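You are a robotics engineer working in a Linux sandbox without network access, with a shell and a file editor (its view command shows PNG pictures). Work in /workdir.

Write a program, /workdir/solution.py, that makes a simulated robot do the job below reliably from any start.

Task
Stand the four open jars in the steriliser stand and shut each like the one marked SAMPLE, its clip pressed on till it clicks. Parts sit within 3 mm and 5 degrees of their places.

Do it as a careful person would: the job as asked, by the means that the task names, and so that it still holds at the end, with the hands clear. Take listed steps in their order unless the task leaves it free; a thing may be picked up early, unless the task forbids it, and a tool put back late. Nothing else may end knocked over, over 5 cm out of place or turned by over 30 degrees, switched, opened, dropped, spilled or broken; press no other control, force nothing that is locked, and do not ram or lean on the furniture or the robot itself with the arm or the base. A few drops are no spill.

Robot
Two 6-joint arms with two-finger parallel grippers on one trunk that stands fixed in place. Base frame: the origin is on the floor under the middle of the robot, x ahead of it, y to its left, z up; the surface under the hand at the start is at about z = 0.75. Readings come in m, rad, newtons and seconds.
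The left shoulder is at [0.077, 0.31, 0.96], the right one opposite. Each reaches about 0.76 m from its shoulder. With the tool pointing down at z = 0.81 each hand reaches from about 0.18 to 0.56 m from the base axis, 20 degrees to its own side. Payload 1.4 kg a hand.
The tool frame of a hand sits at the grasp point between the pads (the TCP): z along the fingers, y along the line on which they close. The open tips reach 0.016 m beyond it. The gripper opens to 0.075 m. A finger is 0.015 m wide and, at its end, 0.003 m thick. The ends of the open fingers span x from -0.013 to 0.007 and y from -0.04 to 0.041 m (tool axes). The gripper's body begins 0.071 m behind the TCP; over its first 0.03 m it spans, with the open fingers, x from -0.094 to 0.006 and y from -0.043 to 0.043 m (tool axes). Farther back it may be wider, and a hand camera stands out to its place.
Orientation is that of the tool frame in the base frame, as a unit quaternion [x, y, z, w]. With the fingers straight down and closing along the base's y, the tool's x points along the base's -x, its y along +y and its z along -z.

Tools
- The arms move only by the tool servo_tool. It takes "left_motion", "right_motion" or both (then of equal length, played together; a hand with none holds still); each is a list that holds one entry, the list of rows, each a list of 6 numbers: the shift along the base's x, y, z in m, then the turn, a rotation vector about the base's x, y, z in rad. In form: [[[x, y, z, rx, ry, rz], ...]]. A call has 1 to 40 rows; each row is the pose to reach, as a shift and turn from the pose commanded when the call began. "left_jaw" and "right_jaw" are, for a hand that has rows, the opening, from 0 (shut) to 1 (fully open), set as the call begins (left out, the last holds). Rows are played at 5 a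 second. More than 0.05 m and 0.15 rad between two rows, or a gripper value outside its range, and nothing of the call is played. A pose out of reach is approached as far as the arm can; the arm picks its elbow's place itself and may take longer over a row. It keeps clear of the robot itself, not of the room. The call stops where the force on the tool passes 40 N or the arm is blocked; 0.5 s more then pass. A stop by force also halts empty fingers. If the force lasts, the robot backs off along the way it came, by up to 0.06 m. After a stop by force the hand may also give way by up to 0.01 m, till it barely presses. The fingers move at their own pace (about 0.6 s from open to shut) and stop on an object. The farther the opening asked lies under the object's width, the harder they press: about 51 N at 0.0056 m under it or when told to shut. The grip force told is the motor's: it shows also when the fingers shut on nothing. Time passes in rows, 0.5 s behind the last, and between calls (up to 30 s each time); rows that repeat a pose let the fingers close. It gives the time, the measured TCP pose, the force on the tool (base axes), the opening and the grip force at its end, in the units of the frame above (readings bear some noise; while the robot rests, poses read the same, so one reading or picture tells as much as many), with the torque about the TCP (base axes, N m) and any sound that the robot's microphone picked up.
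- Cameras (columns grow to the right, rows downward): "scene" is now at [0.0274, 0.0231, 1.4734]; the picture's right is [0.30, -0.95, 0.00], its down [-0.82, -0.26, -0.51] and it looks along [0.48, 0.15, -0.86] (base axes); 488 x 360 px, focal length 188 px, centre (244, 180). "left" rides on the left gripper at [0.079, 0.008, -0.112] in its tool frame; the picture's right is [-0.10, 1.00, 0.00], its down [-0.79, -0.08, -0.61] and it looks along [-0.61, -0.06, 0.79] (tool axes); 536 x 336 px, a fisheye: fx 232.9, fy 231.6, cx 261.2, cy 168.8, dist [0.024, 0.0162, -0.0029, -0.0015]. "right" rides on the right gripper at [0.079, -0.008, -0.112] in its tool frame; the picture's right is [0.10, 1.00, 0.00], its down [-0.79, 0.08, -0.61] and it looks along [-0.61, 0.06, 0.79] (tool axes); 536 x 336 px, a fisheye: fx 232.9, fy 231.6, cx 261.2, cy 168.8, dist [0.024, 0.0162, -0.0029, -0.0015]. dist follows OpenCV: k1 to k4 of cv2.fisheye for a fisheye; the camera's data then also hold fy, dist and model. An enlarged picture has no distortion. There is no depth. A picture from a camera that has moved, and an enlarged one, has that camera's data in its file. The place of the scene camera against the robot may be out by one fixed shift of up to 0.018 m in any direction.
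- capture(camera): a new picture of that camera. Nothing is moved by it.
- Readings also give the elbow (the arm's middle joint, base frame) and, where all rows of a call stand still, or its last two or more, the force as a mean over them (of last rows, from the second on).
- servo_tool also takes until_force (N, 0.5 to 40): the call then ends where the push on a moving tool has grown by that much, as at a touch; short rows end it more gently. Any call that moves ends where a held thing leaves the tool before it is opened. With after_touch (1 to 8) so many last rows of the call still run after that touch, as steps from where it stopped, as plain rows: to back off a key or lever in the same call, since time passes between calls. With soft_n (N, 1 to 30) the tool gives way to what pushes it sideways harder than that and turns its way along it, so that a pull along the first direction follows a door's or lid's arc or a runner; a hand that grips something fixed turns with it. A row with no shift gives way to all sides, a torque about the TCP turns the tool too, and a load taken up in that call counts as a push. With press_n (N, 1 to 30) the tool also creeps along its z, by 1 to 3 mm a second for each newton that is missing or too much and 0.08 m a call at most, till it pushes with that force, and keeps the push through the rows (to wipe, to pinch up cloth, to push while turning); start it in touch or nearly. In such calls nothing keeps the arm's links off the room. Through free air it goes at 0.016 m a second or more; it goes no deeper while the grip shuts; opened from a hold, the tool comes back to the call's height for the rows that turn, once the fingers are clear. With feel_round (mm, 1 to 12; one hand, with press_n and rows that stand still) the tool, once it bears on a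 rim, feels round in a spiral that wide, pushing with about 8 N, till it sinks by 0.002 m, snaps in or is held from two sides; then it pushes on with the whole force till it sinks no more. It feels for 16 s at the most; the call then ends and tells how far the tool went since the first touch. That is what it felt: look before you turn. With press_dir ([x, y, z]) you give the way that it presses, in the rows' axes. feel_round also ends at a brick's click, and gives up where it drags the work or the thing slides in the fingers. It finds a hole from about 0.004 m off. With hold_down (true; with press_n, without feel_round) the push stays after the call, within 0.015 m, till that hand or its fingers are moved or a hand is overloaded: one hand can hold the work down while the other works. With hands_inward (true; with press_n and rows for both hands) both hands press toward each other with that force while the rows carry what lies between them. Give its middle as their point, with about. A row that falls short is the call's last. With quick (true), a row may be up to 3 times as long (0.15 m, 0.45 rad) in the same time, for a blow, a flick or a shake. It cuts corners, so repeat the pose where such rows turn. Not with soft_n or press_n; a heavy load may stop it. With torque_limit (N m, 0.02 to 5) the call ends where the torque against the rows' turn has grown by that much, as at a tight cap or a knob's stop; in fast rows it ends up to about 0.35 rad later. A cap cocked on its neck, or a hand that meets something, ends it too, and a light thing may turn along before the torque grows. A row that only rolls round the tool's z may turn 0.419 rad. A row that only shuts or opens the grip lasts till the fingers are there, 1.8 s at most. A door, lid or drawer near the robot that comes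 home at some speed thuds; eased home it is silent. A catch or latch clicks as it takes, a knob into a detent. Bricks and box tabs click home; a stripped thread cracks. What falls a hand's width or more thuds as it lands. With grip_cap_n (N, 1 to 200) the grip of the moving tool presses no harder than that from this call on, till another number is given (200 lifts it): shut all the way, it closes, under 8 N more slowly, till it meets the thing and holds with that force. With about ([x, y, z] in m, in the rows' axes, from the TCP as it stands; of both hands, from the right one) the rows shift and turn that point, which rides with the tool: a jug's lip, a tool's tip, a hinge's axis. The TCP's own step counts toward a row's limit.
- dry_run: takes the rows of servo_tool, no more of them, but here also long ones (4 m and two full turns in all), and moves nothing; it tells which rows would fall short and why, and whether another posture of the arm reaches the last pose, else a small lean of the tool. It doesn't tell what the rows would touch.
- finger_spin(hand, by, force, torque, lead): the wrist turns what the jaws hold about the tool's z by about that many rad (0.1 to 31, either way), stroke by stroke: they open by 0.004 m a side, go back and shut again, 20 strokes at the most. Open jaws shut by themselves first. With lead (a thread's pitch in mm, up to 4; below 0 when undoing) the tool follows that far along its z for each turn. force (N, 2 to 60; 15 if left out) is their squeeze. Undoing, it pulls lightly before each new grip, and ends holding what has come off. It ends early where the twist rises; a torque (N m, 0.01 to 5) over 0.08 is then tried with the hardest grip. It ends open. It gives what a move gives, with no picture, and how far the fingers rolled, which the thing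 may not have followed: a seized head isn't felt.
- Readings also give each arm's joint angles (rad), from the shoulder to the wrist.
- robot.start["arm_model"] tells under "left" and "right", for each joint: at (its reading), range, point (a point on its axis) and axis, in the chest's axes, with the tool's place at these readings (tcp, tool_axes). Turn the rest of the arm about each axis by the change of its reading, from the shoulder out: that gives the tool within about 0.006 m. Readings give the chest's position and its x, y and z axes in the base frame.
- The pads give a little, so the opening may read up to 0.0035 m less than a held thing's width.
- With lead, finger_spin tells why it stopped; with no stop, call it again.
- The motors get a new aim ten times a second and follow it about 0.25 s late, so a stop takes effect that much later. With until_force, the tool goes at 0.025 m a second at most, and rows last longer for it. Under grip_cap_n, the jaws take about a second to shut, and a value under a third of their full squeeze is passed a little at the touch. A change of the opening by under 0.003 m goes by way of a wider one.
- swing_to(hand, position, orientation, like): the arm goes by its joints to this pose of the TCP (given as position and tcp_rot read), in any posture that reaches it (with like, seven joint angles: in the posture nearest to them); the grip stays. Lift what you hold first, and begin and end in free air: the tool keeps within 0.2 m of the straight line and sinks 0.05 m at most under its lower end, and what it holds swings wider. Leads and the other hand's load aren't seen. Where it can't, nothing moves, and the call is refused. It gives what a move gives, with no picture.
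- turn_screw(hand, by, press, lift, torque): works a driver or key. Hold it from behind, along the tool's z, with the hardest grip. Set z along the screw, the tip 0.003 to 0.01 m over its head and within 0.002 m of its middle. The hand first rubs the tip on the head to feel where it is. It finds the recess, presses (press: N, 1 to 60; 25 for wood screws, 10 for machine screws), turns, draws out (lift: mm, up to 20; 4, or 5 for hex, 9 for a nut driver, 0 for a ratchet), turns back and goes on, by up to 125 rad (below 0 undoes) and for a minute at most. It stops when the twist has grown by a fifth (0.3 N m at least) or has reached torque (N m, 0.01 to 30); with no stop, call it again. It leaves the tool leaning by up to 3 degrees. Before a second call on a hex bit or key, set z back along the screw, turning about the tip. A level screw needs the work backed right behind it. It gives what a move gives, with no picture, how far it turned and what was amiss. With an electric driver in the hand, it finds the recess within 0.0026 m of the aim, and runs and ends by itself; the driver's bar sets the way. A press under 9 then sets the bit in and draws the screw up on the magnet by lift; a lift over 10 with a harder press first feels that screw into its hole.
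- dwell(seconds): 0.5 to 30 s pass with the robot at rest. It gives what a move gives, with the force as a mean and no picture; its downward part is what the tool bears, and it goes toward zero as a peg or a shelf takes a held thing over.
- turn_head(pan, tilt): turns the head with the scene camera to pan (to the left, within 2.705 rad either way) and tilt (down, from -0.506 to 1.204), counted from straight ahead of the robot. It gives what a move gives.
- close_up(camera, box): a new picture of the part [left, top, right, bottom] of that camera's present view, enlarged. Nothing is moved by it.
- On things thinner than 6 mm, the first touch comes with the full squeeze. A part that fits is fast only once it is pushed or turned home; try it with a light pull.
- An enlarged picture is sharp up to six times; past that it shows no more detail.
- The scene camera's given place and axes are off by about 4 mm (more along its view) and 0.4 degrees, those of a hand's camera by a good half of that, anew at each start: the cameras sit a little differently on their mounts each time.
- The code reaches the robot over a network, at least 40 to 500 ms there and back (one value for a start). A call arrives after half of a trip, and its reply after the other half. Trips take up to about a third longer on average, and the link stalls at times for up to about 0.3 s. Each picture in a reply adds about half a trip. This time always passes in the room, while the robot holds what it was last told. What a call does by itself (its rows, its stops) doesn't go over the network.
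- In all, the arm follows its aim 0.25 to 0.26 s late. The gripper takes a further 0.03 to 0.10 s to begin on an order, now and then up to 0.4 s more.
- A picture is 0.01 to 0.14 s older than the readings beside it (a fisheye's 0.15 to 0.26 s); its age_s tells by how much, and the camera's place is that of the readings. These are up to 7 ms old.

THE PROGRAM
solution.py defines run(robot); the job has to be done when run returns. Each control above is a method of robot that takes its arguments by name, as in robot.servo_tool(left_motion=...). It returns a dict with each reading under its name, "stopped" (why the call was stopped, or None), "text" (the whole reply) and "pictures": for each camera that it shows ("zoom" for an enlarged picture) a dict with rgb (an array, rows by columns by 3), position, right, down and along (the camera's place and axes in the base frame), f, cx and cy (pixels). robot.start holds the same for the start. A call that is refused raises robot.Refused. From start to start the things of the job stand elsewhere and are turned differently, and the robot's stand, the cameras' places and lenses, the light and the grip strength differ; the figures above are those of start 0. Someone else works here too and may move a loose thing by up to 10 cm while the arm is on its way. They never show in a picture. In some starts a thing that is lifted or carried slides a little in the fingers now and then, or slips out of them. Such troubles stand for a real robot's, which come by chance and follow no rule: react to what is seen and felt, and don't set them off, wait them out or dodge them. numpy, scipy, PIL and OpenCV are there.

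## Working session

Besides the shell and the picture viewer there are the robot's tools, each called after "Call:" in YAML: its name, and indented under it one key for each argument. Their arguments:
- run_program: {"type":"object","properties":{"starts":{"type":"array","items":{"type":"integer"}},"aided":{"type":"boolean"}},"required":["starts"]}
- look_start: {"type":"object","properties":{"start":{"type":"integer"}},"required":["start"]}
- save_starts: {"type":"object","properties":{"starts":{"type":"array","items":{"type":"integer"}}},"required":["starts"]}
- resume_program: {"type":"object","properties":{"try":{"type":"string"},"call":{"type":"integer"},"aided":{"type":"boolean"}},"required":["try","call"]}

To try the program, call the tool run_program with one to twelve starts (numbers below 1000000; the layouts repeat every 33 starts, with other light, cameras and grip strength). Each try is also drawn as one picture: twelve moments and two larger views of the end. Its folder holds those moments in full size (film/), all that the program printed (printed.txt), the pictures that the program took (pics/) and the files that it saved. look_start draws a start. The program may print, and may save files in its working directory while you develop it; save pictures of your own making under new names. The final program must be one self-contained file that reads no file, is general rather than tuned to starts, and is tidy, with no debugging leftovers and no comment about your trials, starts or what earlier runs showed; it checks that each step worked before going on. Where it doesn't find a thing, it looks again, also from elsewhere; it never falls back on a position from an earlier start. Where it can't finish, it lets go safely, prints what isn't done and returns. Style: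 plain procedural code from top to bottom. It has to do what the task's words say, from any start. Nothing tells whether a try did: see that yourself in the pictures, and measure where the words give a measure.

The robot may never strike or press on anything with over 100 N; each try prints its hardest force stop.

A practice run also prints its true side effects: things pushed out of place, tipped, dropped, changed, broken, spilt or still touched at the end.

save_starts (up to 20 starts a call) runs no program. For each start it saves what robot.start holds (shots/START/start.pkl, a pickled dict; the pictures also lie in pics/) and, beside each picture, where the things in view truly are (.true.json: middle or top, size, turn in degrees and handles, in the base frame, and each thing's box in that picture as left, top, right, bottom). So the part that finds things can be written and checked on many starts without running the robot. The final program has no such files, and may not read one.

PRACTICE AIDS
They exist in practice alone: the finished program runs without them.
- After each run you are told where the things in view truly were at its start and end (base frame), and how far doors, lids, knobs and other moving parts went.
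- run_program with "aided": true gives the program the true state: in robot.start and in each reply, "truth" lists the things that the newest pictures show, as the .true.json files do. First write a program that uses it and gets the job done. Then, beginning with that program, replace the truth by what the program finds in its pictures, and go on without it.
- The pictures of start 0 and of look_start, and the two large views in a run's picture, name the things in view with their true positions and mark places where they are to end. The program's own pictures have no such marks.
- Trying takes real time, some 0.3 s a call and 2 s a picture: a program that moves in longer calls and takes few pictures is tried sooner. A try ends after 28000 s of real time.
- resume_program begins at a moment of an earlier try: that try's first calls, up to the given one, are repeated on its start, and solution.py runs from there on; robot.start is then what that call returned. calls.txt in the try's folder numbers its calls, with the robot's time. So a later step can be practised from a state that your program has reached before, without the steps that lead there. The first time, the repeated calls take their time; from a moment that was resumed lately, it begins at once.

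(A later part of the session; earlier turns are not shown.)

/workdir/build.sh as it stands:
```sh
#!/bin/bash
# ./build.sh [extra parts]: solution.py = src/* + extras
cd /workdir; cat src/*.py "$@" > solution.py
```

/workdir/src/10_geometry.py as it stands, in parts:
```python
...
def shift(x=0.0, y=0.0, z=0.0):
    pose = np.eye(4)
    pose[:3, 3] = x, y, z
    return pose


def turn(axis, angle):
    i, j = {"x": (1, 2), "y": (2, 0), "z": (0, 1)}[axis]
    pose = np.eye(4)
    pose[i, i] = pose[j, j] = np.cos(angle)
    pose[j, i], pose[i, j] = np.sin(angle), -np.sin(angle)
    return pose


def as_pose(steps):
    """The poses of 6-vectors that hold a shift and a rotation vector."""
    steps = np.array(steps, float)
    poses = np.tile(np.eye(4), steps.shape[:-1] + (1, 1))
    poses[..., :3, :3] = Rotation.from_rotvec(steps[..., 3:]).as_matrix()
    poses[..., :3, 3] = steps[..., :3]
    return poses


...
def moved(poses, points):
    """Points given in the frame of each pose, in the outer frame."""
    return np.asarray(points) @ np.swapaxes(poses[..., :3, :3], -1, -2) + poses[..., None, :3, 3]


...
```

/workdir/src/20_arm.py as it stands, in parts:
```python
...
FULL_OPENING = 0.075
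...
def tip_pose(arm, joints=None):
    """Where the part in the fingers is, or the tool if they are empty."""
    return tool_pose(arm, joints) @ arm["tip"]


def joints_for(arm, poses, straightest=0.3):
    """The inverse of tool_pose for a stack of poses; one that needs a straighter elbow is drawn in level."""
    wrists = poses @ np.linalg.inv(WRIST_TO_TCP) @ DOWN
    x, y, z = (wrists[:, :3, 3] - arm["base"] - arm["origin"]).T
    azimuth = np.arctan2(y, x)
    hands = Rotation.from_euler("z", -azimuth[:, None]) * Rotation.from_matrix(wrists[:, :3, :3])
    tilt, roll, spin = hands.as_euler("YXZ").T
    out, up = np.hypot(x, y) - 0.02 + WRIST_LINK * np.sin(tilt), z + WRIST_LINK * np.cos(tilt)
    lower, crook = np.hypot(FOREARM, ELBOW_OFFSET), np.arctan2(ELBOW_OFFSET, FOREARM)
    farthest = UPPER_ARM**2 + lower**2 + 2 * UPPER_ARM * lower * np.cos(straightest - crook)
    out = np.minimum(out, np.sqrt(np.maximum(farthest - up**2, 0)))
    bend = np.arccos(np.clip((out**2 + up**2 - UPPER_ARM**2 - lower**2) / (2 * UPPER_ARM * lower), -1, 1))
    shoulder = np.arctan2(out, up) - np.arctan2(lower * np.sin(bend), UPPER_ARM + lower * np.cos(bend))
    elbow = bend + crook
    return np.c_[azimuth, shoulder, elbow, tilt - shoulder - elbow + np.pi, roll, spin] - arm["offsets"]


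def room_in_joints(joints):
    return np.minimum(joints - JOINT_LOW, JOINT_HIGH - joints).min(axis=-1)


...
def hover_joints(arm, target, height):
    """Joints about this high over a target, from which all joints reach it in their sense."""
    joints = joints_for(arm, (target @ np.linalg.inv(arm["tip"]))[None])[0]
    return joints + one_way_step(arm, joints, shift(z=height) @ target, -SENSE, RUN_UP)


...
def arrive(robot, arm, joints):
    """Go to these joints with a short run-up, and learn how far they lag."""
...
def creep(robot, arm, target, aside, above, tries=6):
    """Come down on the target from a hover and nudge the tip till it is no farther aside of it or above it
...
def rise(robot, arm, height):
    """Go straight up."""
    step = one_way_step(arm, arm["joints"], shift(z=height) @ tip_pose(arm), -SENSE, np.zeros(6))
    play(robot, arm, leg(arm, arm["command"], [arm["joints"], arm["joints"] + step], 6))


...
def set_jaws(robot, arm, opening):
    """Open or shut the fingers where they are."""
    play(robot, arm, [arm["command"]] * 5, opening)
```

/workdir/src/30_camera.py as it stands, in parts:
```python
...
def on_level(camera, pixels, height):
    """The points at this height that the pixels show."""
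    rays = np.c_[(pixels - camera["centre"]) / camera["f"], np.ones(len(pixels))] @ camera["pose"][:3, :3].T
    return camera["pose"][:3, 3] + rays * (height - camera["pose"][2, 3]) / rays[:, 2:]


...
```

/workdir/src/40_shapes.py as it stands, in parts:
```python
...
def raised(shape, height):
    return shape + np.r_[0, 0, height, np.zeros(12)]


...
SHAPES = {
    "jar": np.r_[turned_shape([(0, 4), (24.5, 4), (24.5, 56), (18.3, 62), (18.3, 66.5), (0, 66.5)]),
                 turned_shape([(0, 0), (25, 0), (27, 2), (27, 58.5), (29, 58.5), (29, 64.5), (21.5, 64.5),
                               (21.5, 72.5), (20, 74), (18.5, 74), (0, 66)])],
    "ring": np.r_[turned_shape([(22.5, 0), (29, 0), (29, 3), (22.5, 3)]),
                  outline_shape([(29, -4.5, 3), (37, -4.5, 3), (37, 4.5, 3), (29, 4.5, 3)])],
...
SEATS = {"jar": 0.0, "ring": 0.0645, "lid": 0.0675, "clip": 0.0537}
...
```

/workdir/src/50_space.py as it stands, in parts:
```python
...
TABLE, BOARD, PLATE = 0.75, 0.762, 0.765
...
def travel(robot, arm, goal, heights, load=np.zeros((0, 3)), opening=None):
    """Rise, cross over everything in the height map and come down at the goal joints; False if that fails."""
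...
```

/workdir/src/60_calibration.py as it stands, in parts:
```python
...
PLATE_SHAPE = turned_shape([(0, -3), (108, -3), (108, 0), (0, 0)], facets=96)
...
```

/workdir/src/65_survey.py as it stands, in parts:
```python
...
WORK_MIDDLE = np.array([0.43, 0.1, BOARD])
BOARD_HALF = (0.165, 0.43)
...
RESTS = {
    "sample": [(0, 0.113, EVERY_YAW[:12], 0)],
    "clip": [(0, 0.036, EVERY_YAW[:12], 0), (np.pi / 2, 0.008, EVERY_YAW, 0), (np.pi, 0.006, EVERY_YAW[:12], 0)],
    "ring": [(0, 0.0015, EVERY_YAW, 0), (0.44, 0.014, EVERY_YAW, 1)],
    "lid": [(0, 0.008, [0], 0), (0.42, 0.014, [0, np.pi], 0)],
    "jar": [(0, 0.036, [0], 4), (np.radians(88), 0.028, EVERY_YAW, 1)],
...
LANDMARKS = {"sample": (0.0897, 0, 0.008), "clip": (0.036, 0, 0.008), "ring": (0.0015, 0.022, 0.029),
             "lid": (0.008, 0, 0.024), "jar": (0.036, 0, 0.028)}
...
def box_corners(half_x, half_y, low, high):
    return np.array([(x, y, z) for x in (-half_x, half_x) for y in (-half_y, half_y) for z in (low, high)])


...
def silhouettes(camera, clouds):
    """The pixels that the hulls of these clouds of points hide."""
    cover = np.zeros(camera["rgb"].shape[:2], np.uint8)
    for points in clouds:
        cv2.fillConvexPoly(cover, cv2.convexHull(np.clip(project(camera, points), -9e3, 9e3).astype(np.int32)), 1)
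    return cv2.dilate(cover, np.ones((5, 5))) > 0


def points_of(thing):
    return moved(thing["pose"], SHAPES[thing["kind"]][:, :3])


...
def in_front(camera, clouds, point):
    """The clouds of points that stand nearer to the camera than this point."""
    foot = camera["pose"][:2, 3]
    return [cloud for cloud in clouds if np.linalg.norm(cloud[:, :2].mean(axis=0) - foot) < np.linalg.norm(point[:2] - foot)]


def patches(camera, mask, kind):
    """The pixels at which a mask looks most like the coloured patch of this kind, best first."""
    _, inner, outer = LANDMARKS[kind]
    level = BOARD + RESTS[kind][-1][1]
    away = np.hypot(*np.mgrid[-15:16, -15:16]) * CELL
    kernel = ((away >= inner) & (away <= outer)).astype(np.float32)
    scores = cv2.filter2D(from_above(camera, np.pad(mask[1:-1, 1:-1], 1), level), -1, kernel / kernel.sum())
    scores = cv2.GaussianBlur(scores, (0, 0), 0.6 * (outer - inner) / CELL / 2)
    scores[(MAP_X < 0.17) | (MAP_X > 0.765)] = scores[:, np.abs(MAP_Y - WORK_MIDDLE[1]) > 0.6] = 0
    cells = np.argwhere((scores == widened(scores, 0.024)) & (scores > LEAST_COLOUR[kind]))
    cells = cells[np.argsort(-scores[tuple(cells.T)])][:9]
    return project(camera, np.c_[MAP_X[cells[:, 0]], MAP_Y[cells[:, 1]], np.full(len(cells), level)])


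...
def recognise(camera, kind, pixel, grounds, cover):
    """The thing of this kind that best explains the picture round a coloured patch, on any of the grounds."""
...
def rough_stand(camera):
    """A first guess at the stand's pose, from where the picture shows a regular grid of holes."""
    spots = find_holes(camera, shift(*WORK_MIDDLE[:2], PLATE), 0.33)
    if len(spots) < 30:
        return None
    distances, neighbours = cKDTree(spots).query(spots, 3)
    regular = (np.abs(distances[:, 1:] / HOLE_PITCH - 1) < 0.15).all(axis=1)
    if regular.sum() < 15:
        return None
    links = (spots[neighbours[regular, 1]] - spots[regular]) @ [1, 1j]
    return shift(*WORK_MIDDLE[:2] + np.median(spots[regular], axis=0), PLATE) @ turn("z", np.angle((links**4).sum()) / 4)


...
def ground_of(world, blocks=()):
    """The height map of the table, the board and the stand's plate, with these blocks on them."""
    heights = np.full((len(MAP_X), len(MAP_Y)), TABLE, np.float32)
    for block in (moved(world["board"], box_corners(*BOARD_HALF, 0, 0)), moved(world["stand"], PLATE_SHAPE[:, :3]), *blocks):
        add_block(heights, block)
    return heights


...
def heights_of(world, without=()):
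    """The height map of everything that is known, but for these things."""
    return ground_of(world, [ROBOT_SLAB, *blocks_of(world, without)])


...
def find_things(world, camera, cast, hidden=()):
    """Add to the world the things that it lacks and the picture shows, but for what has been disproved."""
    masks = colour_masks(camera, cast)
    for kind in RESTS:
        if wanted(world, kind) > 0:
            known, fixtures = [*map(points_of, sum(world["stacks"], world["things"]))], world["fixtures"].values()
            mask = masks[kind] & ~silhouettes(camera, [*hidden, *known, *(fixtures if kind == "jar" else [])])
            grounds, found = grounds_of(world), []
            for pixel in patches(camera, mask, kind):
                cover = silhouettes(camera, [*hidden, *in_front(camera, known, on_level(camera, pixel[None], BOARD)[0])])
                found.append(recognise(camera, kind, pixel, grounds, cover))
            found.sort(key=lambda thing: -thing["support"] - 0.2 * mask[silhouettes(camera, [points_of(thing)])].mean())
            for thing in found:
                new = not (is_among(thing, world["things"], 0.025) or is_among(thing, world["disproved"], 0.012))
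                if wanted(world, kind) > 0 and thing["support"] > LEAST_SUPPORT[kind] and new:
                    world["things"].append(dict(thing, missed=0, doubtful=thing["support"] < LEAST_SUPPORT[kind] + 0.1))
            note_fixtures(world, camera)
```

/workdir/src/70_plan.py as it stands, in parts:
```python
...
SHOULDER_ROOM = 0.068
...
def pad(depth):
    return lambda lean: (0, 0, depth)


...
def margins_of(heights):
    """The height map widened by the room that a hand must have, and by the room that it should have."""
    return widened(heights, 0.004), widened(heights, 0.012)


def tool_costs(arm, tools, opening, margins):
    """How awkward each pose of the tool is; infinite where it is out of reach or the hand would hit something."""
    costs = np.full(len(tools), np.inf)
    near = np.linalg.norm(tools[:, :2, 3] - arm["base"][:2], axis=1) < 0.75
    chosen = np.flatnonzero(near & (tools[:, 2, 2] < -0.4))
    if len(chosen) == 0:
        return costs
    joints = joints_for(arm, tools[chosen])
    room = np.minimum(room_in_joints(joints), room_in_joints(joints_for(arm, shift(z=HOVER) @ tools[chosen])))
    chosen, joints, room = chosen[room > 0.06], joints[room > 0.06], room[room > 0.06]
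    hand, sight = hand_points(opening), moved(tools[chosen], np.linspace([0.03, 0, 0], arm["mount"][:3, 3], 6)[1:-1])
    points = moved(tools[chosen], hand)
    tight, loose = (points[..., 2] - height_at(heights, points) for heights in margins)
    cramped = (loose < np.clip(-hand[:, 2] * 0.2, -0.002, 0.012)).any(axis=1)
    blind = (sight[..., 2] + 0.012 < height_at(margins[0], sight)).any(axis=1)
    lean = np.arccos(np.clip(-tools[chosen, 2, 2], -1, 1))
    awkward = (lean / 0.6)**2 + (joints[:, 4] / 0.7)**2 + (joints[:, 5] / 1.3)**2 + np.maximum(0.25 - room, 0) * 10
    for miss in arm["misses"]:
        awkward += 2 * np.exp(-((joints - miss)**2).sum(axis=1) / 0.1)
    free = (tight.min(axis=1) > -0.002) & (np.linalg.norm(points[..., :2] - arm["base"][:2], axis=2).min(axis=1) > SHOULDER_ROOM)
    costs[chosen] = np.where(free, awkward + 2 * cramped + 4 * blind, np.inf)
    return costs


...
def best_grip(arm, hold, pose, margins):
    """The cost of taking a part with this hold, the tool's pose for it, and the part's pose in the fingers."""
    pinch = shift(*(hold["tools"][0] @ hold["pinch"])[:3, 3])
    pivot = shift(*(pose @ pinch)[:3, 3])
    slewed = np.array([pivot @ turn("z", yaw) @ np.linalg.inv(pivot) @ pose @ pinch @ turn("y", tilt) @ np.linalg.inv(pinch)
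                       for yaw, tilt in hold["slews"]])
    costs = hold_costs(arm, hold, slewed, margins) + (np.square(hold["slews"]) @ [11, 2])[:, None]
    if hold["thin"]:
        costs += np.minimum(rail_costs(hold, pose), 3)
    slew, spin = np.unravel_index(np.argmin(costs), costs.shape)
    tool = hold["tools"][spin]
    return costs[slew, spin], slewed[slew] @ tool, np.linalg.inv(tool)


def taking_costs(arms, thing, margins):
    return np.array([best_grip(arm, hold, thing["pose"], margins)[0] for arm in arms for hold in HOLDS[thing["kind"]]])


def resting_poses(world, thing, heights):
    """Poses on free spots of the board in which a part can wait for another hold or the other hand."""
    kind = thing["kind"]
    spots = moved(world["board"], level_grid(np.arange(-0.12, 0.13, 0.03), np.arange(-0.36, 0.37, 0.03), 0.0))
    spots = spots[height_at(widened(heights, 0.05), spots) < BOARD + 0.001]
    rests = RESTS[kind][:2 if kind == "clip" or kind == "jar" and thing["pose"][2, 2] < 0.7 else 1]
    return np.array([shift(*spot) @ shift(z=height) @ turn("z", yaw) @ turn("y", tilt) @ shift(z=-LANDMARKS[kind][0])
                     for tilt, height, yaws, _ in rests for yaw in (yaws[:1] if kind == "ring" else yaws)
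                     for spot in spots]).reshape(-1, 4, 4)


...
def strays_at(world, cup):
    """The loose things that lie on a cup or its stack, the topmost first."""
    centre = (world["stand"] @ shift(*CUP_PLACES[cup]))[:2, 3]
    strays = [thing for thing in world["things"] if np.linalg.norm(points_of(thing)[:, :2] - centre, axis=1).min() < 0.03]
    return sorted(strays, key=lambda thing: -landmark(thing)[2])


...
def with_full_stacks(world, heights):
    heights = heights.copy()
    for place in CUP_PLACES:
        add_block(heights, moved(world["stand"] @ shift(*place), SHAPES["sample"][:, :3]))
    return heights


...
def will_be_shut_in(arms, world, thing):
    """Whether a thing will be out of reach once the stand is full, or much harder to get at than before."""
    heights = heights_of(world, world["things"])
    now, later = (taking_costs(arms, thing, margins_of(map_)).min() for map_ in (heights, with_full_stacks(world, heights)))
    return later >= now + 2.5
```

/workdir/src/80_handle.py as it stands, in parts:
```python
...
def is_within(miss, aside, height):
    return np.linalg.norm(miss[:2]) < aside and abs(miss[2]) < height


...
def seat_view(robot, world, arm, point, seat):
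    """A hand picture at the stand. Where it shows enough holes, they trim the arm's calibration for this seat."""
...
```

```bash
cd /workdir && cat src/80_handle.py src/90_job.py
```

```text
# ---------------------------------------------------------------- taking and putting down

WEIGHTS = {"jar": 1.5, "ring": 0.0, "lid": 0.3, "clip": 0.1}
# How far over its seat each part begins to slip over or into what is below it, and how far aside it may be there.
ENTRIES = {"jar": 0.022, "ring": 0.0095, "lid": 0.0065, "clip": 0.029}
LEEWAYS = {"jar": 0.0025, "ring": 0.0012, "lid": 0.0018, "clip": 0.0018}
LEAST_CLOSE_SUPPORT = {"jar": 0.36, "ring": 0.5, "lid": 0.36, "clip": 0.38}
OFF_CENTRE = 0.0017


def finger_clouds(arm):
    return [moved(tool_pose(arm), finger_points(arm["opening"], side)) for side in (1, -1)]


def spot(camera, world, arm, thing, reach):
    """Note the thing's pose as this hand picture shows it; False if it isn't within a few times this reach."""
    kind, cover = thing["kind"], silhouettes(camera, finger_clouds(arm))
    seen = refit(camera, thing, reach, cover)
    others = [refit(camera, thing, 2 * reach, cover, 0.2)]
    if seen["support"] < LEAST_CLOSE_SUPPORT[kind] + 0.15:
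        others.append(recognise(camera, kind, project(camera, landmark(thing)), grounds_of(world), cover))
    for other in others:
        lead = 0.04 + 2 * np.linalg.norm(landmark(other) - landmark(thing))
        seen = other if other["support"] > seen["support"] + lead else seen
    if seen["support"] < LEAST_CLOSE_SUPPORT[kind]:
        return False
    thing.update(pose=seen["pose"], support=0.0, doubtful=False)
    world["things"] = [other for other in world["things"] if other is thing or not is_among(other, [thing], 0.02)]
    return True


def confirm(robot, world, arm, thing, reach):
    """Look at a thing with the hand camera from where that is, and forget the thing if it isn't there."""
    if spot(hand_view(robot, arm, landmark(thing), 0.06), world, arm, thing, reach):
        return True
    forget(world, thing)
    return False


def is_near(pose, other, distance, angle):
    step = step_between(pose, other)
    return np.linalg.norm(step[:3]) < distance and np.linalg.norm(step[3:]) < angle


def is_within(miss, aside, height):
    return np.linalg.norm(miss[:2]) < aside and abs(miss[2]) < height


def holding(arm):
    """Whether there is something between the fingers, which have been told to shut."""
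    return arm["opening"] > 0.002


def forget(world, thing):
    world["things"] = [other for other in world["things"] if other is not thing]
    world["lost"] = landmark(thing)


def let_go(robot, arm, hold, height):
    set_jaws(robot, arm, hold["opening"])
    arm["tip"], arm["load"] = np.eye(4), 0.0
    rise(robot, arm, height)


def reach_for(robot, world, arm, thing, hold):
    """Look at a thing from close by and bring the fingers into this hold on it.
    Gives the thing's pose in the tool frame then; None if they don't get there."""
    margins = margins_of(heights_of(world, [thing]))
    for attempt in range(5):
        cost, planned, in_hand = best_grip(arm, hold, thing["pose"], margins)
        hover = max(0.035, points_of(thing)[:, 2].max() - moved(planned, hand_points(0))[:, 2].min() + 0.018)
        if not (np.isfinite(cost)
                and travel(robot, arm, hover_joints(arm, planned, hover), heights_of(world), opening=hold["opening"])):
            return None
        before = thing["pose"]
        if not confirm(robot, world, arm, thing, 0.005):
            world["disproved"].append(thing)
            return None
        trim = shift(z=sunk_by(thing, grounds_of(world)[0], 0.008))
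        thing["pose"], arm["origin"] = trim @ thing["pose"], arm["origin"] + trim[:3, 3]
        tool = thing["pose"] @ np.linalg.inv(before) @ planned
        if is_near(trim @ planned, tool, 0.005, 0.07 + 0.03 * attempt):
            miss = creep(robot, arm, shift(z=0.004 * hold["thin"]) @ tool, 0.0015, 0.002)
            if hold["thin"] and is_within(miss, 0.003, 0.004):
                miss = creep(robot, arm, shift(z=-0.0015) @ tool, 0.005, 0.001, tries=2) + [0, 0, 0.0015]
            if is_within(miss, 0.0035, 0.003 + 0.001 * attempt):
                return shift(*miss @ tool[:3, :3] * [1, 0, 1]) @ in_hand
            rise(robot, arm, hover)
    return None


def take(robot, world, arm, thing, hold):
    """Grip a thing and lift it; False if it isn't in the fingers then."""
    thing["missed"] += 1
    in_hand = reach_for(robot, world, arm, thing, hold)
    if in_hand is None:
        return False
    set_jaws(robot, arm, 0)
    gripped = abs(arm["opening"] - hold["width"]) < hold["play"]
    if gripped:
        arm["tip"], arm["load"] = in_hand, WEIGHTS[thing["kind"]]
        rise(robot, arm, 0.03)
        gripped = holding(arm)
    if gripped:
        thing["missed"] = 0
    else:
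        let_go(robot, arm, hold, 0.04)
        confirm(robot, world, arm, thing, 0.005)
    return gripped


def push(robot, world, arm, lid, hold, goal):
    """Push a lid along the table with the shut fingertips; whether it has come nearer to its goal."""
    way = (goal - lid["pose"])[:3, 3]
    if reach_for(robot, world, arm, lid, hold) is None:
        return False
    steps = np.linspace(0, way + unit(way) * (PUSH_GAP - FINGER_FRONT), 4)
    play(robot, arm, leg(arm, arm["command"], joints_for(arm, [shift(*step) for step in steps] @ tool_pose(arm)), 12))
    lid["pose"] = shift(*way) @ lid["pose"]
    goal = lid["pose"]
    rise(robot, arm, 0.045)
    return confirm(robot, world, arm, lid, 0.008) and is_near(lid["pose"], goal, np.linalg.norm(way) / 2, np.inf)


def held_part(camera, arm, kind, hold):
    """The pose of the part in the fingers, in the tool frame; None if the picture doesn't show it there."""
    tool, cover = tool_pose(arm), silhouettes(camera, finger_clouds(arm))
    slack, least = 0.1 if kind == "ring" else 0.03, LEAST_CLOSE_SUPPORT[kind]
    pinch, best = tool @ hold["pinch"], None
    for factor, roll, pitch in ((1, 0, 0), (2.5, 0, 0), (1.5, 0.3, 0), (1.5, -0.3, 0), (2, 0, 0.4), (2, 0, -0.4)):
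        if (roll or pitch) and least > LEAST_CLOSE_SUPPORT[kind] + 0.12:
            break
        guess = pinch @ turn("x", roll) @ turn("y", pitch) @ np.linalg.inv(pinch) @ tip_pose(arm)
        pose, support = fit_shape(camera, SHAPES[kind], guess, pinch,
                                  [0.003 * factor, 0.0006, 0.003 * factor, slack, 0.1 * factor, slack], cover)
        if support > least:
            best, least = np.linalg.inv(tool) @ pose, support + 0.04
    return best


def seat_view(robot, world, arm, point, seat):
    """A hand picture at the stand. Where it shows enough holes, they trim the arm's calibration for this seat."""
    camera = hand_view(robot, arm, point, 0.085)
    stand = stand_by_holes(camera, world["stand"])
    camera["trimmed"] = stand is not None
    if camera["trimmed"]:
        error = (stand @ np.linalg.inv(world["stand"]) @ seat - seat)[:3, 3]
        arm["origin"], camera["pose"] = arm["origin"] - error, shift(*-error) @ camera["pose"]
    return camera


def stack_foot(camera, stack, guess, clouds):
    """Where the picture shows the foot of a stack's axis; the guess if it doesn't."""
    foot = shift(*guess[:2, 3], PLATE)
    shape = np.concatenate([raised(SHAPES[part["kind"]], SEATS[part["kind"]]) for part in stack if part["kind"] != "clip"])
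    shape = shape[(shape[:, 2] > ENTRIES["jar"]) & (np.hypot(shape[:, 0], shape[:, 1]) < 0.0292)]
    spread = [0.0015, 0.0015, 0.0008] if camera["trimmed"] else [0.003, 0.003, 0.003]
    pose, support = fit_shape(camera, shape, foot, foot, [*spread, 0, 0, 0], silhouettes(camera, clouds))
    return (pose if support > 0.3 else foot)[:3, 3]


def lower(robot, arm, kind, goal, seating, lenience):
    """Ease the part onto its goal; False if it comes out too far aside of a seat.
    A ring is left over the jar's neck, which is in the way of the inner finger."""
    if seating:
        fingertips = moved(np.linalg.inv(arm["tip"]), hand_points(arm["opening"]))[:, 2].min()
        entry = shift(z=ENTRIES[kind] + 0.0025 - min(fingertips, 0)) @ goal
        if not is_within(creep(robot, arm, entry, 0.0008, 0.003), LEEWAYS[kind] * lenience, 0.006):
            return False
        if kind == "ring":
            return True
    miss = creep(robot, arm, shift(z=0.003) @ goal, 0.001, 0.002, tries=4)
    if not (is_within(miss, 0.004, 0.008) if seating else np.isfinite(miss).all()):
        return not seating
    miss = creep(robot, arm, shift(z=-0.001) @ goal, 0.005, 0.0012, tries=2)
    return not seating or is_within(miss, 0.0025 * lenience, 0.008 if kind == "clip" else 0.004)


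def press_home(robot, arm):
    """Press the clip on, if need be again once it has settled flat between open fingers; whether it clicks."""
    for force in (4, 6):
        arm["load"] = -force
        play(robot, arm, eased(arm, [arm["command"], command_for(arm, arm["joints"])], 3))
        relax(robot, arm)
        if arm["clicked"]:
            return True
        set_jaws(robot, arm, arm["opening"] + 0.005)
        set_jaws(robot, arm, 0)
    return arm["clicked"]


def clip_offset(robot, arm, stack):
    """How far the clip in the fingers is from the axis of the stack that it rests on."""
    clip = {"kind": "clip", "pose": tip_pose(arm)}
    camera = dict(hand_view(robot, arm, clip["pose"][:3, 3], 0.06), trimmed=False)
    return clip["pose"][:3, 3] - stack_foot(camera, stack, clip["pose"], [*finger_clouds(arm), points_of(clip)])


def handiest(arm, hold, goals, margins):
    """The goal, in any spin that comes to the same, at which the part in the fingers is easiest to let go of.
    The first one has the advantage; None if none will do."""
    goals = (goals[:, None] @ [turn("z", spin - hold["spins"][0]) for spin in hold["spins"]]).reshape(-1, 4, 4)
    costs = tool_costs(arm, goals @ np.linalg.inv(arm["tip"]), hold["opening"], margins)
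    costs[1:] += 0.3
    return goals[np.argmin(costs)] if np.isfinite(costs).any() else None


def bring(robot, world, arm, thing, hold, goals, stack):
    """Carry the part to one of the goals, measure both there and ease it down; whether that worked.
    A clip drifts along the lid as a leaning wrist gives under the push, so it is set down short by as much."""
    kind, heights = thing["kind"], heights_of(world, [thing])
    margins = margins_of(heights_of(world, [thing, *(stack or [])]))
    hover, taken = max(0.035, 0 if stack is None else ENTRIES[kind] + 0.02), arm["tip"]
    snapping, drift = kind == "clip" and stack is not None, 0.0
    for attempt in range(6):
        goal = handiest(arm, hold, goals, margins)
        if goal is None:
            return False
        planned, origin = goal @ np.linalg.inv(arm["tip"]), arm["origin"]
        there = travel(robot, arm, hover_joints(arm, goal, hover), heights, moved(arm["tip"], SHAPES[kind][::7, :3]))
        if not holding(arm):
            return False
        middle = (landmark(dict(thing, pose=tip_pose(arm))) + goal[:3, 3]) / 2
        camera = hand_view(robot, arm, middle, 0.07) if stack is None else seat_view(robot, world, arm, middle, goal)
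        in_hand = held_part(camera, arm, kind, hold)
        arm["tip"] = arm["tip"] if in_hand is None else in_hand
        if stack is not None and not is_near(taken, arm["tip"], 0.02, 0.25):
            return False
        if stack:
            foot = stack_foot(camera, stack, goal, [*finger_clouds(arm), points_of(dict(thing, pose=tip_pose(arm)))])
            goal = shift(*foot + [0, 0, SEATS[kind]] - goal[:3, 3]) @ goal
        goals, planned = goal[None], shift(*arm["origin"] - origin) @ planned
        slack = 3 if stack is None and attempt else 1
        if there and is_near(planned, goal @ np.linalg.inv(arm["tip"]), 0.005 * slack, (0.06 + 0.01 * attempt) * slack):
            arm["clicked"] = False
            aim = goal @ shift(x=-drift - 0.003 * planned[:3, 2] @ goal[:3, 0]) if snapping else goal
            down = lower(robot, arm, kind, aim, stack is not None, 1 + 0.15 * attempt)
            if arm["clicked"] or down and (not snapping or press_home(robot, arm)):
                thing["pose"] = goal
                return True
            if down:
                drift = np.clip(drift + 0.7 * clip_offset(robot, arm, stack) @ goal[:3, 0], -0.004, 0.004)
            rise(robot, arm, hover)
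    return False


def square_up(robot, world, arm, centre, way):
    """Shut the fingers round the flange of the jar in a cup, along this way if the arm can. That draws the jar
    to the cup's centre, and a ring that hangs on its neck with it."""
    tools = np.concatenate([centre @ hold["tools"] for hold in HOLDS["jar"] if hold["cost"] == 0])
    others = [part for part in sum(world["stacks"], world["things"]) if is_near(part["pose"], centre, 0.09, np.inf)]
    costs = tool_costs(arm, tools, FULL_OPENING, margins_of(heights_of(world, others)))
    tool = tools[np.argmin(costs - 10 * np.abs(tools[:, :2, 1] @ unit(way[:2])))]
    if np.isfinite(costs).any() and travel(robot, arm, hover_joints(arm, tool, 0.045), heights_of(world), opening=FULL_OPENING):
        origin = arm["origin"]
        seat_view(robot, world, arm, centre[:3, 3] + [0, 0, 0.04], shift(z=SEATS["ring"]) @ centre)
        if np.linalg.norm(arm["origin"] - origin) > 0.002:
            arrive(robot, arm, hover_joints(arm, tool, 0.045))
        if is_within(creep(robot, arm, tool, 0.0008, 0.003), 0.002, 0.006):
            set_jaws(robot, arm, 0.056)
            set_jaws(robot, arm, FULL_OPENING)
        rise(robot, arm, 0.045)


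def sits_well(robot, world, arm, thing, stack):
    """Look at a part that was left on a stack, set right what is askew; whether it sits as it should."""
    kind = thing["kind"]
    centre = min((world["stand"] @ shift(*place) for place in CUP_PLACES),
                 key=lambda centre: np.linalg.norm((centre - thing["pose"])[:2, 3]))
    for attempt in range(4):
        camera = seat_view(robot, world, arm, landmark(thing) - [0, 0, SEATS[kind] / 3], thing["pose"])
        foot = stack_foot(camera, [*stack, thing], thing["pose"], finger_clouds(arm))
        for part in stack:
            part["pose"] = shift(*(foot - part["pose"][:3, 3])[:2]) @ part["pose"]
        seat = foot + [0, 0, SEATS[kind]]
        thing["pose"] = shift(*seat - thing["pose"][:3, 3]) @ upright(thing["pose"])
        if kind == "clip":
            return arm["clicked"]
        if not spot(camera, world, arm, thing, 0.003):
            forget(world, thing)
            return False
        askew, off_centre = thing["pose"][:3, 3] - seat, (foot - centre[:3, 3]) * camera["trimmed"]
        seated = np.linalg.norm(askew) < 0.0024 and thing["pose"][2, 2] > np.cos(0.06)
        hanging = kind == "ring" and not seated and np.linalg.norm(askew[:2]) < 0.008
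        if attempt == 3 or not (hanging or seated and np.linalg.norm(off_centre[:2]) > OFF_CENTRE):
            break
        square_up(robot, world, arm, centre, askew + 0.01 * thing["pose"][:3, 2] if hanging else off_centre)
    return seated


def lay_aside(robot, world, arm, thing, hold):
    """Bring the part in the fingers down on a free spot or where it was; if need be, just as it hangs."""
    held = dict(thing, pose=tip_pose(arm))
    rests, drop = resting_poses(world, held, heights_of(world, [thing])), BOARD - points_of(held)[:, 2].min()
    as_it_hangs = [shift(*(rest - held["pose"])[:2, 3], drop) @ held["pose"] for rest in rests]
    for goals in ([*rests, thing["pose"]], as_it_hangs):
        if goals and holding(arm) and bring(robot, world, arm, thing, hold, np.array(goals), None):
            break


def put(robot, world, arm, thing, hold, goal, stack):
    """Put the part down at its goal, which is a seat on a stack or else on the board; whether that worked."""
    brought = bring(robot, world, arm, thing, hold, goal[None], stack)
    if not brought and holding(arm):
        arm["misses"].append(arm["goal"])
        lay_aside(robot, world, arm, thing, hold)
    lost = not holding(arm)
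    if lost:
        thing["pose"] = tip_pose(arm)
    elif thing["kind"] == "jar":
        relax(robot, arm)
        set_jaws(robot, arm, arm["opening"] + 0.005)
    let_go(robot, arm, hold, 0.04)
    if brought and stack is not None:
        return sits_well(robot, world, arm, thing, stack)
    if lost:
        forget(world, thing)
    return not lost and confirm(robot, world, arm, thing, 0.003) and brought


# ---------------------------------------------------------------- the job

# The heights to keep over while it isn't known where everything is.
UNKNOWN = np.full((len(MAP_X), len(MAP_Y)), 0.885, np.float32)
MOST_MOVES = 50
SEARCH_POINTS = level_grid(np.array([0.29, 0.46, 0.63]), np.arange(-0.4, 0.65, 0.17), BOARD).reshape(-1, 3)


def missing(world):
    return sum(wanted(world, kind) for kind in RESTS)


def survey(robot, world):
    """Drop the loose things that the scene camera no longer shows where they were, and look for what is missing."""
    view = overview(robot, world["scene"])
    follow_stand(world, view)
    for thing in loose_parts(world):
        others = [points_of(other) for other in sum(world["stacks"], world["things"]) if other is not thing]
        nearer = in_front(view, others, landmark(thing))
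        support = refit(view, thing, 0.002, silhouettes(view, nearer), tilt=0.03)["support"]
        if support < 0.7 * thing["support"]:
            forget(world, thing)
        thing["support"] = support
    find_things(world, view, world["cast"])


def look_toward(robot, arms, point):
    """Bring the nearer hand high over the table to where its camera sees a point; that arm, or None."""
    other, arm = sorted(arms, key=lambda arm: -np.linalg.norm(point - arm["base"]))
    for joints in viewpoints(arm, point)[:1]:
        park(robot, other, UNKNOWN)
        travel(robot, arm, joints, UNKNOWN, opening=FULL_OPENING)
        return arm
    return None


def inspect(robot, arms, world, things):
    """Look at these things with the hand cameras, and drop those that aren't there."""
    for thing in things:
        arm, thing["doubtful"] = look_toward(robot, arms, landmark(thing)), False
        if arm and not confirm(robot, world, arm, thing, 0.005):
            world["disproved"].append(thing)


def search(robot, arms, world):
    """Look over the table with the hand cameras for what is missing, first where something was last lost."""
    for point in sorted([np.r_[world["lost"][:2], BOARD], *SEARCH_POINTS],
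                        key=lambda point: np.linalg.norm(point[:2] - world["lost"][:2])):
        arm = look_toward(robot, arms, point) if missing(world) else None
        if arm:
            find_things(world, hand_view(robot, arm, point, 0.14), arm["cast"], finger_clouds(arm))


def take_stock(robot, arms, world, thorough):
    """Bring the world up to date; the hand cameras help with what is doubtful or newly missing, or with all."""
    if thorough:
        world["disproved"], world["unfound"] = [], 0
    for _ in range(3):
        survey(robot, world)
        doubtful = [thing for thing in loose_parts(world) if thorough or thing["doubtful"]]
        inspect(robot, arms, world, doubtful)
        searching, thorough = missing(world) > world["unfound"], False
        if searching:
            search(robot, arms, world)
        world["unfound"] = missing(world)
        for arm in arms:
            park(robot, arm, UNKNOWN)
        if not searching:
            break


def cups_in_order(arms, world):
    """The cups, the farthest first, so that no hand has to reach over a finished jar."""
    places = moved(world["stand"], np.c_[CUP_PLACES, np.zeros(len(CUP_PLACES))])
    return np.argsort([-min(np.linalg.norm(place[:2] - arm["base"][:2]) for arm in arms) for place in places])


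def next_seating(arms, world):
    """The next move toward a seat in the lowest layer that can be worked on; None if there is none."""
    moves = (plan_seating(arms, world, cup, kind) for layer, kind in enumerate(SEATS)
             for cup in cups_in_order(arms, world) if len(world["stacks"][cup]) == layer)
    return next(filter(None, moves), None)


def next_fetch(arms, world):
    """The easiest move that fetches something from behind the stand; None if there is none."""
    moves = (plan_clearing(arms, world, thing) for thing in loose_parts(world) if will_be_shut_in(arms, world, thing))
    return min(filter(None, moves), key=lambda move: move["cost"], default=None)


def next_move(arms, world):
    """The next move, or None. What the jars would shut in is fetched before they go into the stand."""
    if any(world["stacks"]):
        return next_seating(arms, world) or next_fetch(arms, world)
    return next_fetch(arms, world) or next_seating(arms, world)


def carry_out(robot, world, move):
    """Take a thing and put it down; whether that worked."""
    arm, thing, stack, origin = move["arm"], move["thing"], move["stack"], move["arm"]["origin"]
    if move["hold"]["width"] == 0:
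        worked = push(robot, world, arm, thing, move["hold"], move["goal"])
    else:
        worked = (take(robot, world, arm, thing, move["hold"])
                  and put(robot, world, arm, thing, move["hold"], move["goal"], stack))
    if not worked:
        arm["misses"].append(arm["goal"])
    elif stack is not None:
        forget(world, thing)
        stack.append(thing)
    arm["origin"] = origin
    park(robot, arm, heights_of(world))
    return worked


def undone(world):
    """The parts that aren't in their places yet."""
    return [f"the {kind} at cup {cup + 1}" for cup, stack in enumerate(world["stacks"]) for kind in list(SEATS)[len(stack):]]


def work(robot, arms, world):
    """Make one move after another, looking at the table before each, till there is none left."""
    stuck = False
    for _ in range(MOST_MOVES):
        take_stock(robot, arms, world, thorough=stuck)
        move = next_move(arms, world)
        if move:
            carry_out(robot, world, move)
        if not undone(world) or stuck and not move:
            break
        stuck = not move


def run(robot):
    arms = new_arms(robot.start)
    for arm in arms:
        park(robot, arm, UNKNOWN)
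    world = first_look(robot)
    if world is None:
        print("Nothing is done: the steriliser stand is not to be seen.")
        return
    for arm in arms:
        calibrated = calibrate(robot, arm, world["stand"], UNKNOWN)
        park(robot, arm, UNKNOWN)
        if not calibrated:
            print(f"Nothing is done: the {arm['name']} hand's camera doesn't show the stand and the fingers.")
            return
    work(robot, arms, world)
    if undone(world):
        print("Not in place:", ", ".join(undone(world)))
```

```bash
cd /workdir && cp -r src /tmp/src_bak6 && python3 - <<'EOF'
import re
def sub(path, old, new):
    s = open(path).read()
    assert s.count(old) == 1, (path, old, s.count(old))
    open(path, "w").write(s.replace(old, new))

sub("src/65_survey.py",
'''    foot = camera["pose"][:2, 3]
    return [cloud for cloud in clouds if np.linalg.norm(cloud[:, :2].mean(axis=0) - foot) < np.linalg.norm(point[:2] - foot)]
''',
'''    foot = camera["pose"][:2, 3]
    distance = np.linalg.norm(point[:2] - foot)
    return [cloud for cloud in clouds if np.linalg.norm(cloud[:, :2].mean(axis=0) - foot) < distance]
''')
sub("src/65_survey.py",
'''    return shift(*WORK_MIDDLE[:2] + np.median(spots[regular], axis=0), PLATE) @ turn("z", np.angle((links**4).sum()) / 4)
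''',
'''    middle = WORK_MIDDLE[:2] + np.median(spots[regular], axis=0)
    return shift(*middle, PLATE) @ turn("z", np.angle((links**4).sum()) / 4)
''')
sub("src/65_survey.py",
'''    for block in (moved(world["board"], box_corners(*BOARD_HALF, 0, 0)), moved(world["stand"], PLATE_SHAPE[:, :3]), *blocks):
''',
'''    board, plate = moved(world["board"], box_corners(*BOARD_HALF, 0, 0)), moved(world["stand"], PLATE_SHAPE[:, :3])
    for block in (board, plate, *blocks):
''')
sub("src/65_survey.py",
'''                cover = silhouettes(camera, [*hidden, *in_front(camera, known, on_level(camera, pixel[None], BOARD)[0])])
                found.append(recognise(camera, kind, pixel, grounds, cover))
''',
'''                nearer = in_front(camera, known, on_level(camera, pixel[None], BOARD)[0])
                found.append(recognise(camera, kind, pixel, grounds, silhouettes(camera, [*hidden, *nearer])))
''')
sub("src/65_survey.py",
'''    level = BOARD + RESTS[kind][-1][1]
''', '''    height = BOARD + RESTS[kind][-1][1]
''')
sub("src/65_survey.py", '''np.pad(mask[1:-1, 1:-1], 1), level), -1''', '''np.pad(mask[1:-1, 1:-1], 1), height), -1''')
sub("src/65_survey.py", '''np.full(len(cells), level)])''', '''np.full(len(cells), height)])''')
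sub("src/70_plan.py",
'''    free = (tight.min(axis=1) > -0.002) & (np.linalg.norm(points[..., :2] - arm["base"][:2], axis=2).min(axis=1) > SHOULDER_ROOM)
''',
'''    from_shoulder = np.linalg.norm(points[..., :2] - arm["base"][:2], axis=2).min(axis=1)
    free = (tight.min(axis=1) > -0.002) & (from_shoulder > SHOULDER_ROOM)
''')
sub("src/70_plan.py",
'''    slewed = np.array([pivot @ turn("z", yaw) @ np.linalg.inv(pivot) @ pose @ pinch @ turn("y", tilt) @ np.linalg.inv(pinch)
                       for yaw, tilt in hold["slews"]])
''',
'''    slewed = np.array([about(pivot, "z", yaw) @ pose @ about(pinch, "y", tilt) for yaw, tilt in hold["slews"]])
''')
sub("src/10_geometry.py",
'''def as_pose(steps):''',
'''def about(frame, axis, angle):
    """The turn about an axis of this frame."""
    return frame @ turn(axis, angle) @ np.linalg.inv(frame)


def as_pose(steps):''')
sub("src/80_handle.py",
'''        guess = pinch @ turn("x", roll) @ turn("y", pitch) @ np.linalg.inv(pinch) @ tip_pose(arm)
''',
'''        guess = about(pinch, "x", roll) @ about(pinch, "y", pitch) @ tip_pose(arm)
''')
sub("src/70_plan.py",
'''    strays = [thing for thing in world["things"] if np.linalg.norm(points_of(thing)[:, :2] - centre, axis=1).min() < 0.03]
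''',
'''    strays = [thing for thing in world["things"]
              if np.linalg.norm(points_of(thing)[:, :2] - centre, axis=1).min() < 0.03]
''')
sub("src/70_plan.py",
'''    heights = heights_of(world, world["things"])
    now, later = (taking_costs(arms, thing, margins_of(map_)).min() for map_ in (heights, with_full_stacks(world, heights)))
    return later >= now + 2.5
''',
'''    heights = heights_of(world, world["things"])
    now = taking_costs(arms, thing, margins_of(heights)).min()
    return taking_costs(arms, thing, margins_of(with_full_stacks(world, heights))).min() >= now + 2.5
''')
sub("src/70_plan.py",
'''    return np.array([shift(*spot) @ shift(z=height) @ turn("z", yaw) @ turn("y", tilt) @ shift(z=-LANDMARKS[kind][0])
                     for tilt, height, yaws, _ in rests for yaw in (yaws[:1] if kind == "ring" else yaws)
                     for spot in spots]).reshape(-1, 4, 4)
''',
'''    return np.array([shift(*place) @ shift(z=height) @ turn("z", yaw) @ turn("y", tilt) @ shift(z=-LANDMARKS[kind][0])
                     for tilt, height, yaws, _ in rests for yaw in (yaws[:1] if kind == "ring" else yaws)
                     for place in spots]).reshape(-1, 4, 4)
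''')
sub("src/80_handle.py",
'''    shape = np.concatenate([raised(SHAPES[part["kind"]], SEATS[part["kind"]]) for part in stack if part["kind"] != "clip"])
''',
'''    kinds = [part["kind"] for part in stack if part["kind"] != "clip"]
    shape = np.concatenate([raised(SHAPES[kind], SEATS[kind]) for kind in kinds])
''')
sub("src/80_handle.py",
'''    if np.isfinite(costs).any() and travel(robot, arm, hover_joints(arm, tool, 0.045), heights_of(world), opening=FULL_OPENING):
        origin = arm["origin"]
        seat_view(robot, world, arm, centre[:3, 3] + [0, 0, 0.04], shift(z=SEATS["ring"]) @ centre)
        if np.linalg.norm(arm["origin"] - origin) > 0.002:
            arrive(robot, arm, hover_joints(arm, tool, 0.045))
        if is_within(creep(robot, arm, tool, 0.0008, 0.003), 0.002, 0.006):
            set_jaws(robot, arm, 0.056)
            set_jaws(robot, arm, FULL_OPENING)
        rise(robot, arm, 0.045)
''',
'''    if not (np.isfinite(costs).any()
            and travel(robot, arm, hover_joints(arm, tool, 0.045), heights_of(world), opening=FULL_OPENING)):
        return
    origin = arm["origin"]
    seat_view(robot, world, arm, centre[:3, 3] + [0, 0, 0.04], shift(z=SEATS["ring"]) @ centre)
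    if np.linalg.norm(arm["origin"] - origin) > 0.002:
        arrive(robot, arm, hover_joints(arm, tool, 0.045))
    if is_within(creep(robot, arm, tool, 0.0008, 0.003), 0.002, 0.006):
        set_jaws(robot, arm, 0.056)
        set_jaws(robot, arm, FULL_OPENING)
    rise(robot, arm, 0.045)
''')
sub("src/90_job.py",
'''    return [f"the {kind} at cup {cup + 1}" for cup, stack in enumerate(world["stacks"]) for kind in list(SEATS)[len(stack):]]
''',
'''    return [f"the {kind} at cup {cup + 1}"
            for cup, stack in enumerate(world["stacks"]) for kind in list(SEATS)[len(stack):]]
''')
s = open("src/20_arm.py").read()
a = s.index("def joints_for"); b = s.index("def room_in_joints")
s = s[:a] + re.sub(r"\blower\b", "forearm", s[a:b]) + s[b:]
open("src/20_arm.py", "w").write(s)
EOF
./build.sh && python3 lint.py; awk 'length>120{print FILENAME":"FNR": "$0}' src/*.py; sed -n '/^def joints_for/,/^def room_in/p' src/20_arm.py; cat exp/dbg.py
```

```text
unused local pad {'lean'}
unused {'run', '_'}
long []
def joints_for(arm, poses, straightest=0.3):
    """The inverse of tool_pose for a stack of poses; one that needs a straighter elbow is drawn in level."""
    wrists = poses @ np.linalg.inv(WRIST_TO_TCP) @ DOWN
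    x, y, z = (wrists[:, :3, 3] - arm["base"] - arm["origin"]).T
    azimuth = np.arctan2(y, x)
    hands = Rotation.from_euler("z", -azimuth[:, None]) * Rotation.from_matrix(wrists[:, :3, :3])
    tilt, roll, spin = hands.as_euler("YXZ").T
    out, up = np.hypot(x, y) - 0.02 + WRIST_LINK * np.sin(tilt), z + WRIST_LINK * np.cos(tilt)
    forearm, crook = np.hypot(FOREARM, ELBOW_OFFSET), np.arctan2(ELBOW_OFFSET, FOREARM)
    farthest = UPPER_ARM**2 + forearm**2 + 2 * UPPER_ARM * forearm * np.cos(straightest - crook)
    out = np.minimum(out, np.sqrt(np.maximum(farthest - up**2, 0)))
    bend = np.arccos(np.clip((out**2 + up**2 - UPPER_ARM**2 - forearm**2) / (2 * UPPER_ARM * forearm), -1, 1))
    shoulder = np.arctan2(out, up) - np.arctan2(forearm * np.sin(bend), UPPER_ARM + forearm * np.cos(bend))
    elbow = bend + crook
    return np.c_[azimuth, shoulder, elbow, tilt - shoulder - elbow + np.pi, roll, spin] - arm["offsets"]


def room_in_joints(joints):


# ======== development harness
import pickle,copy,traceback,time as _time,base64,zlib
LOG=[];KEEP=[];_N=[0];_T=[0.0];LIMIT={'moves':30}
def _slim(x):
    if isinstance(x,dict):
        if 'rgb' in x: return {k:(np.zeros(v.shape[:2]+(0,),np.uint8) if k=='rgb' else _slim(v)) for k,v in x.items() if k!='log'}
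        return {k:_slim(v) for k,v in x.items() if k!='both'}
    if isinstance(x,list): return [_slim(v) for v in x]
    return copy.deepcopy(x)
def note(tag,**k): LOG.append(dict(k,tag=tag,n=_N[0],t=_T[0]))
def _flush(): pickle.dump(LOG,open('log.pkl','wb'))
class _Done(Exception): pass
class _Spy:
    def __init__(s,r): s.r=r;s.start=r.start;s.Refused=r.Refused
    def __getattr__(s,name):
        def f(**k):
            _N[0]+=1;rep=getattr(s.r,name)(**k)
            if 'time_s' in rep: _T[0]=rep['time_s']
            if name=='close_up' and rep.get('truth'): note('truth',truth=rep['truth'])
            if name not in('close_up','capture'):
                txt=rep['text'];snd=[l for l in txt.split('\n') if any(w in l.lower() for w in('sound','click','thud','heard','crack'))]
                note('call',name=name,stopped=rep['stopped'],snd=snd,text=txt if rep['stopped'] or snd else None,r={q:rep[q] for q in rep if 'force' in q or 'width' in q})
            return rep
        return f
_close_up=close_up
def close_up(*a):
    c=_close_up(*a);c['n']=_N[0];c['name']=a[1]
    if a[1]!='scene': note('pic',cam={k:v for k,v in c.items() if k!='rgb'},png=cv2.imencode('.jpg',c['rgb'][...,::-1],[cv2.IMWRITE_JPEG_QUALITY,98,cv2.IMWRITE_JPEG_SAMPLING_FACTOR,cv2.IMWRITE_JPEG_SAMPLING_FACTOR_444])[1])
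    return c
_overview=overview
def overview(*a):
    c=_overview(*a);note('view',cam={k:v for k,v in c.items() if k!='rgb'},png=cv2.imencode('.jpg',c['rgb'][...,::-1].astype(np.uint8),[cv2.IMWRITE_JPEG_QUALITY,97,cv2.IMWRITE_JPEG_SAMPLING_FACTOR,cv2.IMWRITE_JPEG_SAMPLING_FACTOR_444])[1]);return c
_fit_shape=fit_shape
def fit_shape(camera,shape,guess,frame,spread,cover=None):
    pose,s=_fit_shape(camera,shape,guess,frame,spread,cover)
    if camera.get('name','scene')!='scene':
        kind=[k for k in SHAPES if SHAPES[k] is shape]
        note('fit',pic=camera['n'],campose=camera['pose'],kind=kind[0] if kind else None,shape=None if kind else shape.astype(np.float32),guess=guess,frame=frame,spread=spread,pose=pose,support=s,by=traceback.extract_stack()[-2].name,cover=None if cover is None else zlib.compress(np.packbits(cover).tobytes()))
    return pose,s
_play=play
def play(robot,arm,rows,opening=None):
    r=_play(robot,arm,rows,opening)
    note('play',arm=arm['name'],by=traceback.extract_stack()[-2].name,rows=len(rows),tip=tip_pose(arm),joints=arm['joints'].copy(),lag=arm['command']-arm['joints'],opening=arm['opening'],load=arm['load']);return r
_creep=creep
def creep(robot,arm,target,*a,**k):
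    note('creep',target=target,tol=a,start=step_between(tip_pose(arm),target));m=_creep(robot,arm,target,*a,**k);note('crept',miss=step_between(tip_pose(arm),target));return m
_take=take
def take(*a):
    r=_take(*a);note('took',ok=r,opening=a[2]['opening']);return r
_put=put
def put(*a):
    r=_put(*a);note('put',ok=r,pose=a[3]['pose'],off=min([(np.linalg.inv(a[1]['stand'])@a[3]['pose'])[:3,3]-[*c,SEATS[a[3]['kind']]] for c in CUP_PLACES],key=np.linalg.norm));return r
def _tap(name):
    f=globals()[name]
    def g(*a,**k):
        note('in',f=name);r=f(*a,**k);note('out',f=name,r=r);return r
    globals()[name]=g
for _f in ('square_up','search','lower','press_home','clip_offset','push','calibrate'): _tap(_f)
_anchor=anchor
def anchor(robot,arm,joints):
    j=arm['joints'].copy();by=traceback.extract_stack()[-2].name;_anchor(robot,arm,joints)
    note('anchor',by=by,command=joints.copy(),joints=j,after=arm['joints'].copy())
    if by=='play': note('out',f='anchor',r=None)
_sbh=stand_by_holes
def stand_by_holes(c,st):
    r=_sbh(c,st);note('holes',pic=c['n'],step=None if r is None else step_between(st,r));return r
_next_move=next_move
def next_move(arms,world):
    note('state',state=pickle.dumps(_slim([arms,world])));_flush();KEEP[:]=arms,world
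    if LIMIT['moves']<=0: raise _Done()
    LIMIT['moves']-=1
    t=_time.process_time();m=_next_move(arms,world)
    if m: note('move',kind=m['thing']['kind'],arm=m['arm']['name'],pose=m['thing']['pose'].copy(),goal=m['goal'],final=m['stack'] is not None,cost=m['cost'],hold=m['hold']['tools'][0],cpu=_time.process_time()-t)
    return m
_run=run
def main(robot): _run(robot)
def run(robot):
    try: main(_Spy(robot))
    except _Done: pass
    except Exception: print(traceback.format_exc()[-900:])
    finally:
        if KEEP: note('state',state=pickle.dumps(_slim(KEEP)))
        _flush()
```

```bash
cd /workdir && ./build.sh exp/dbg.py && python3 -c "import solution"
```

```text
(no output)
```

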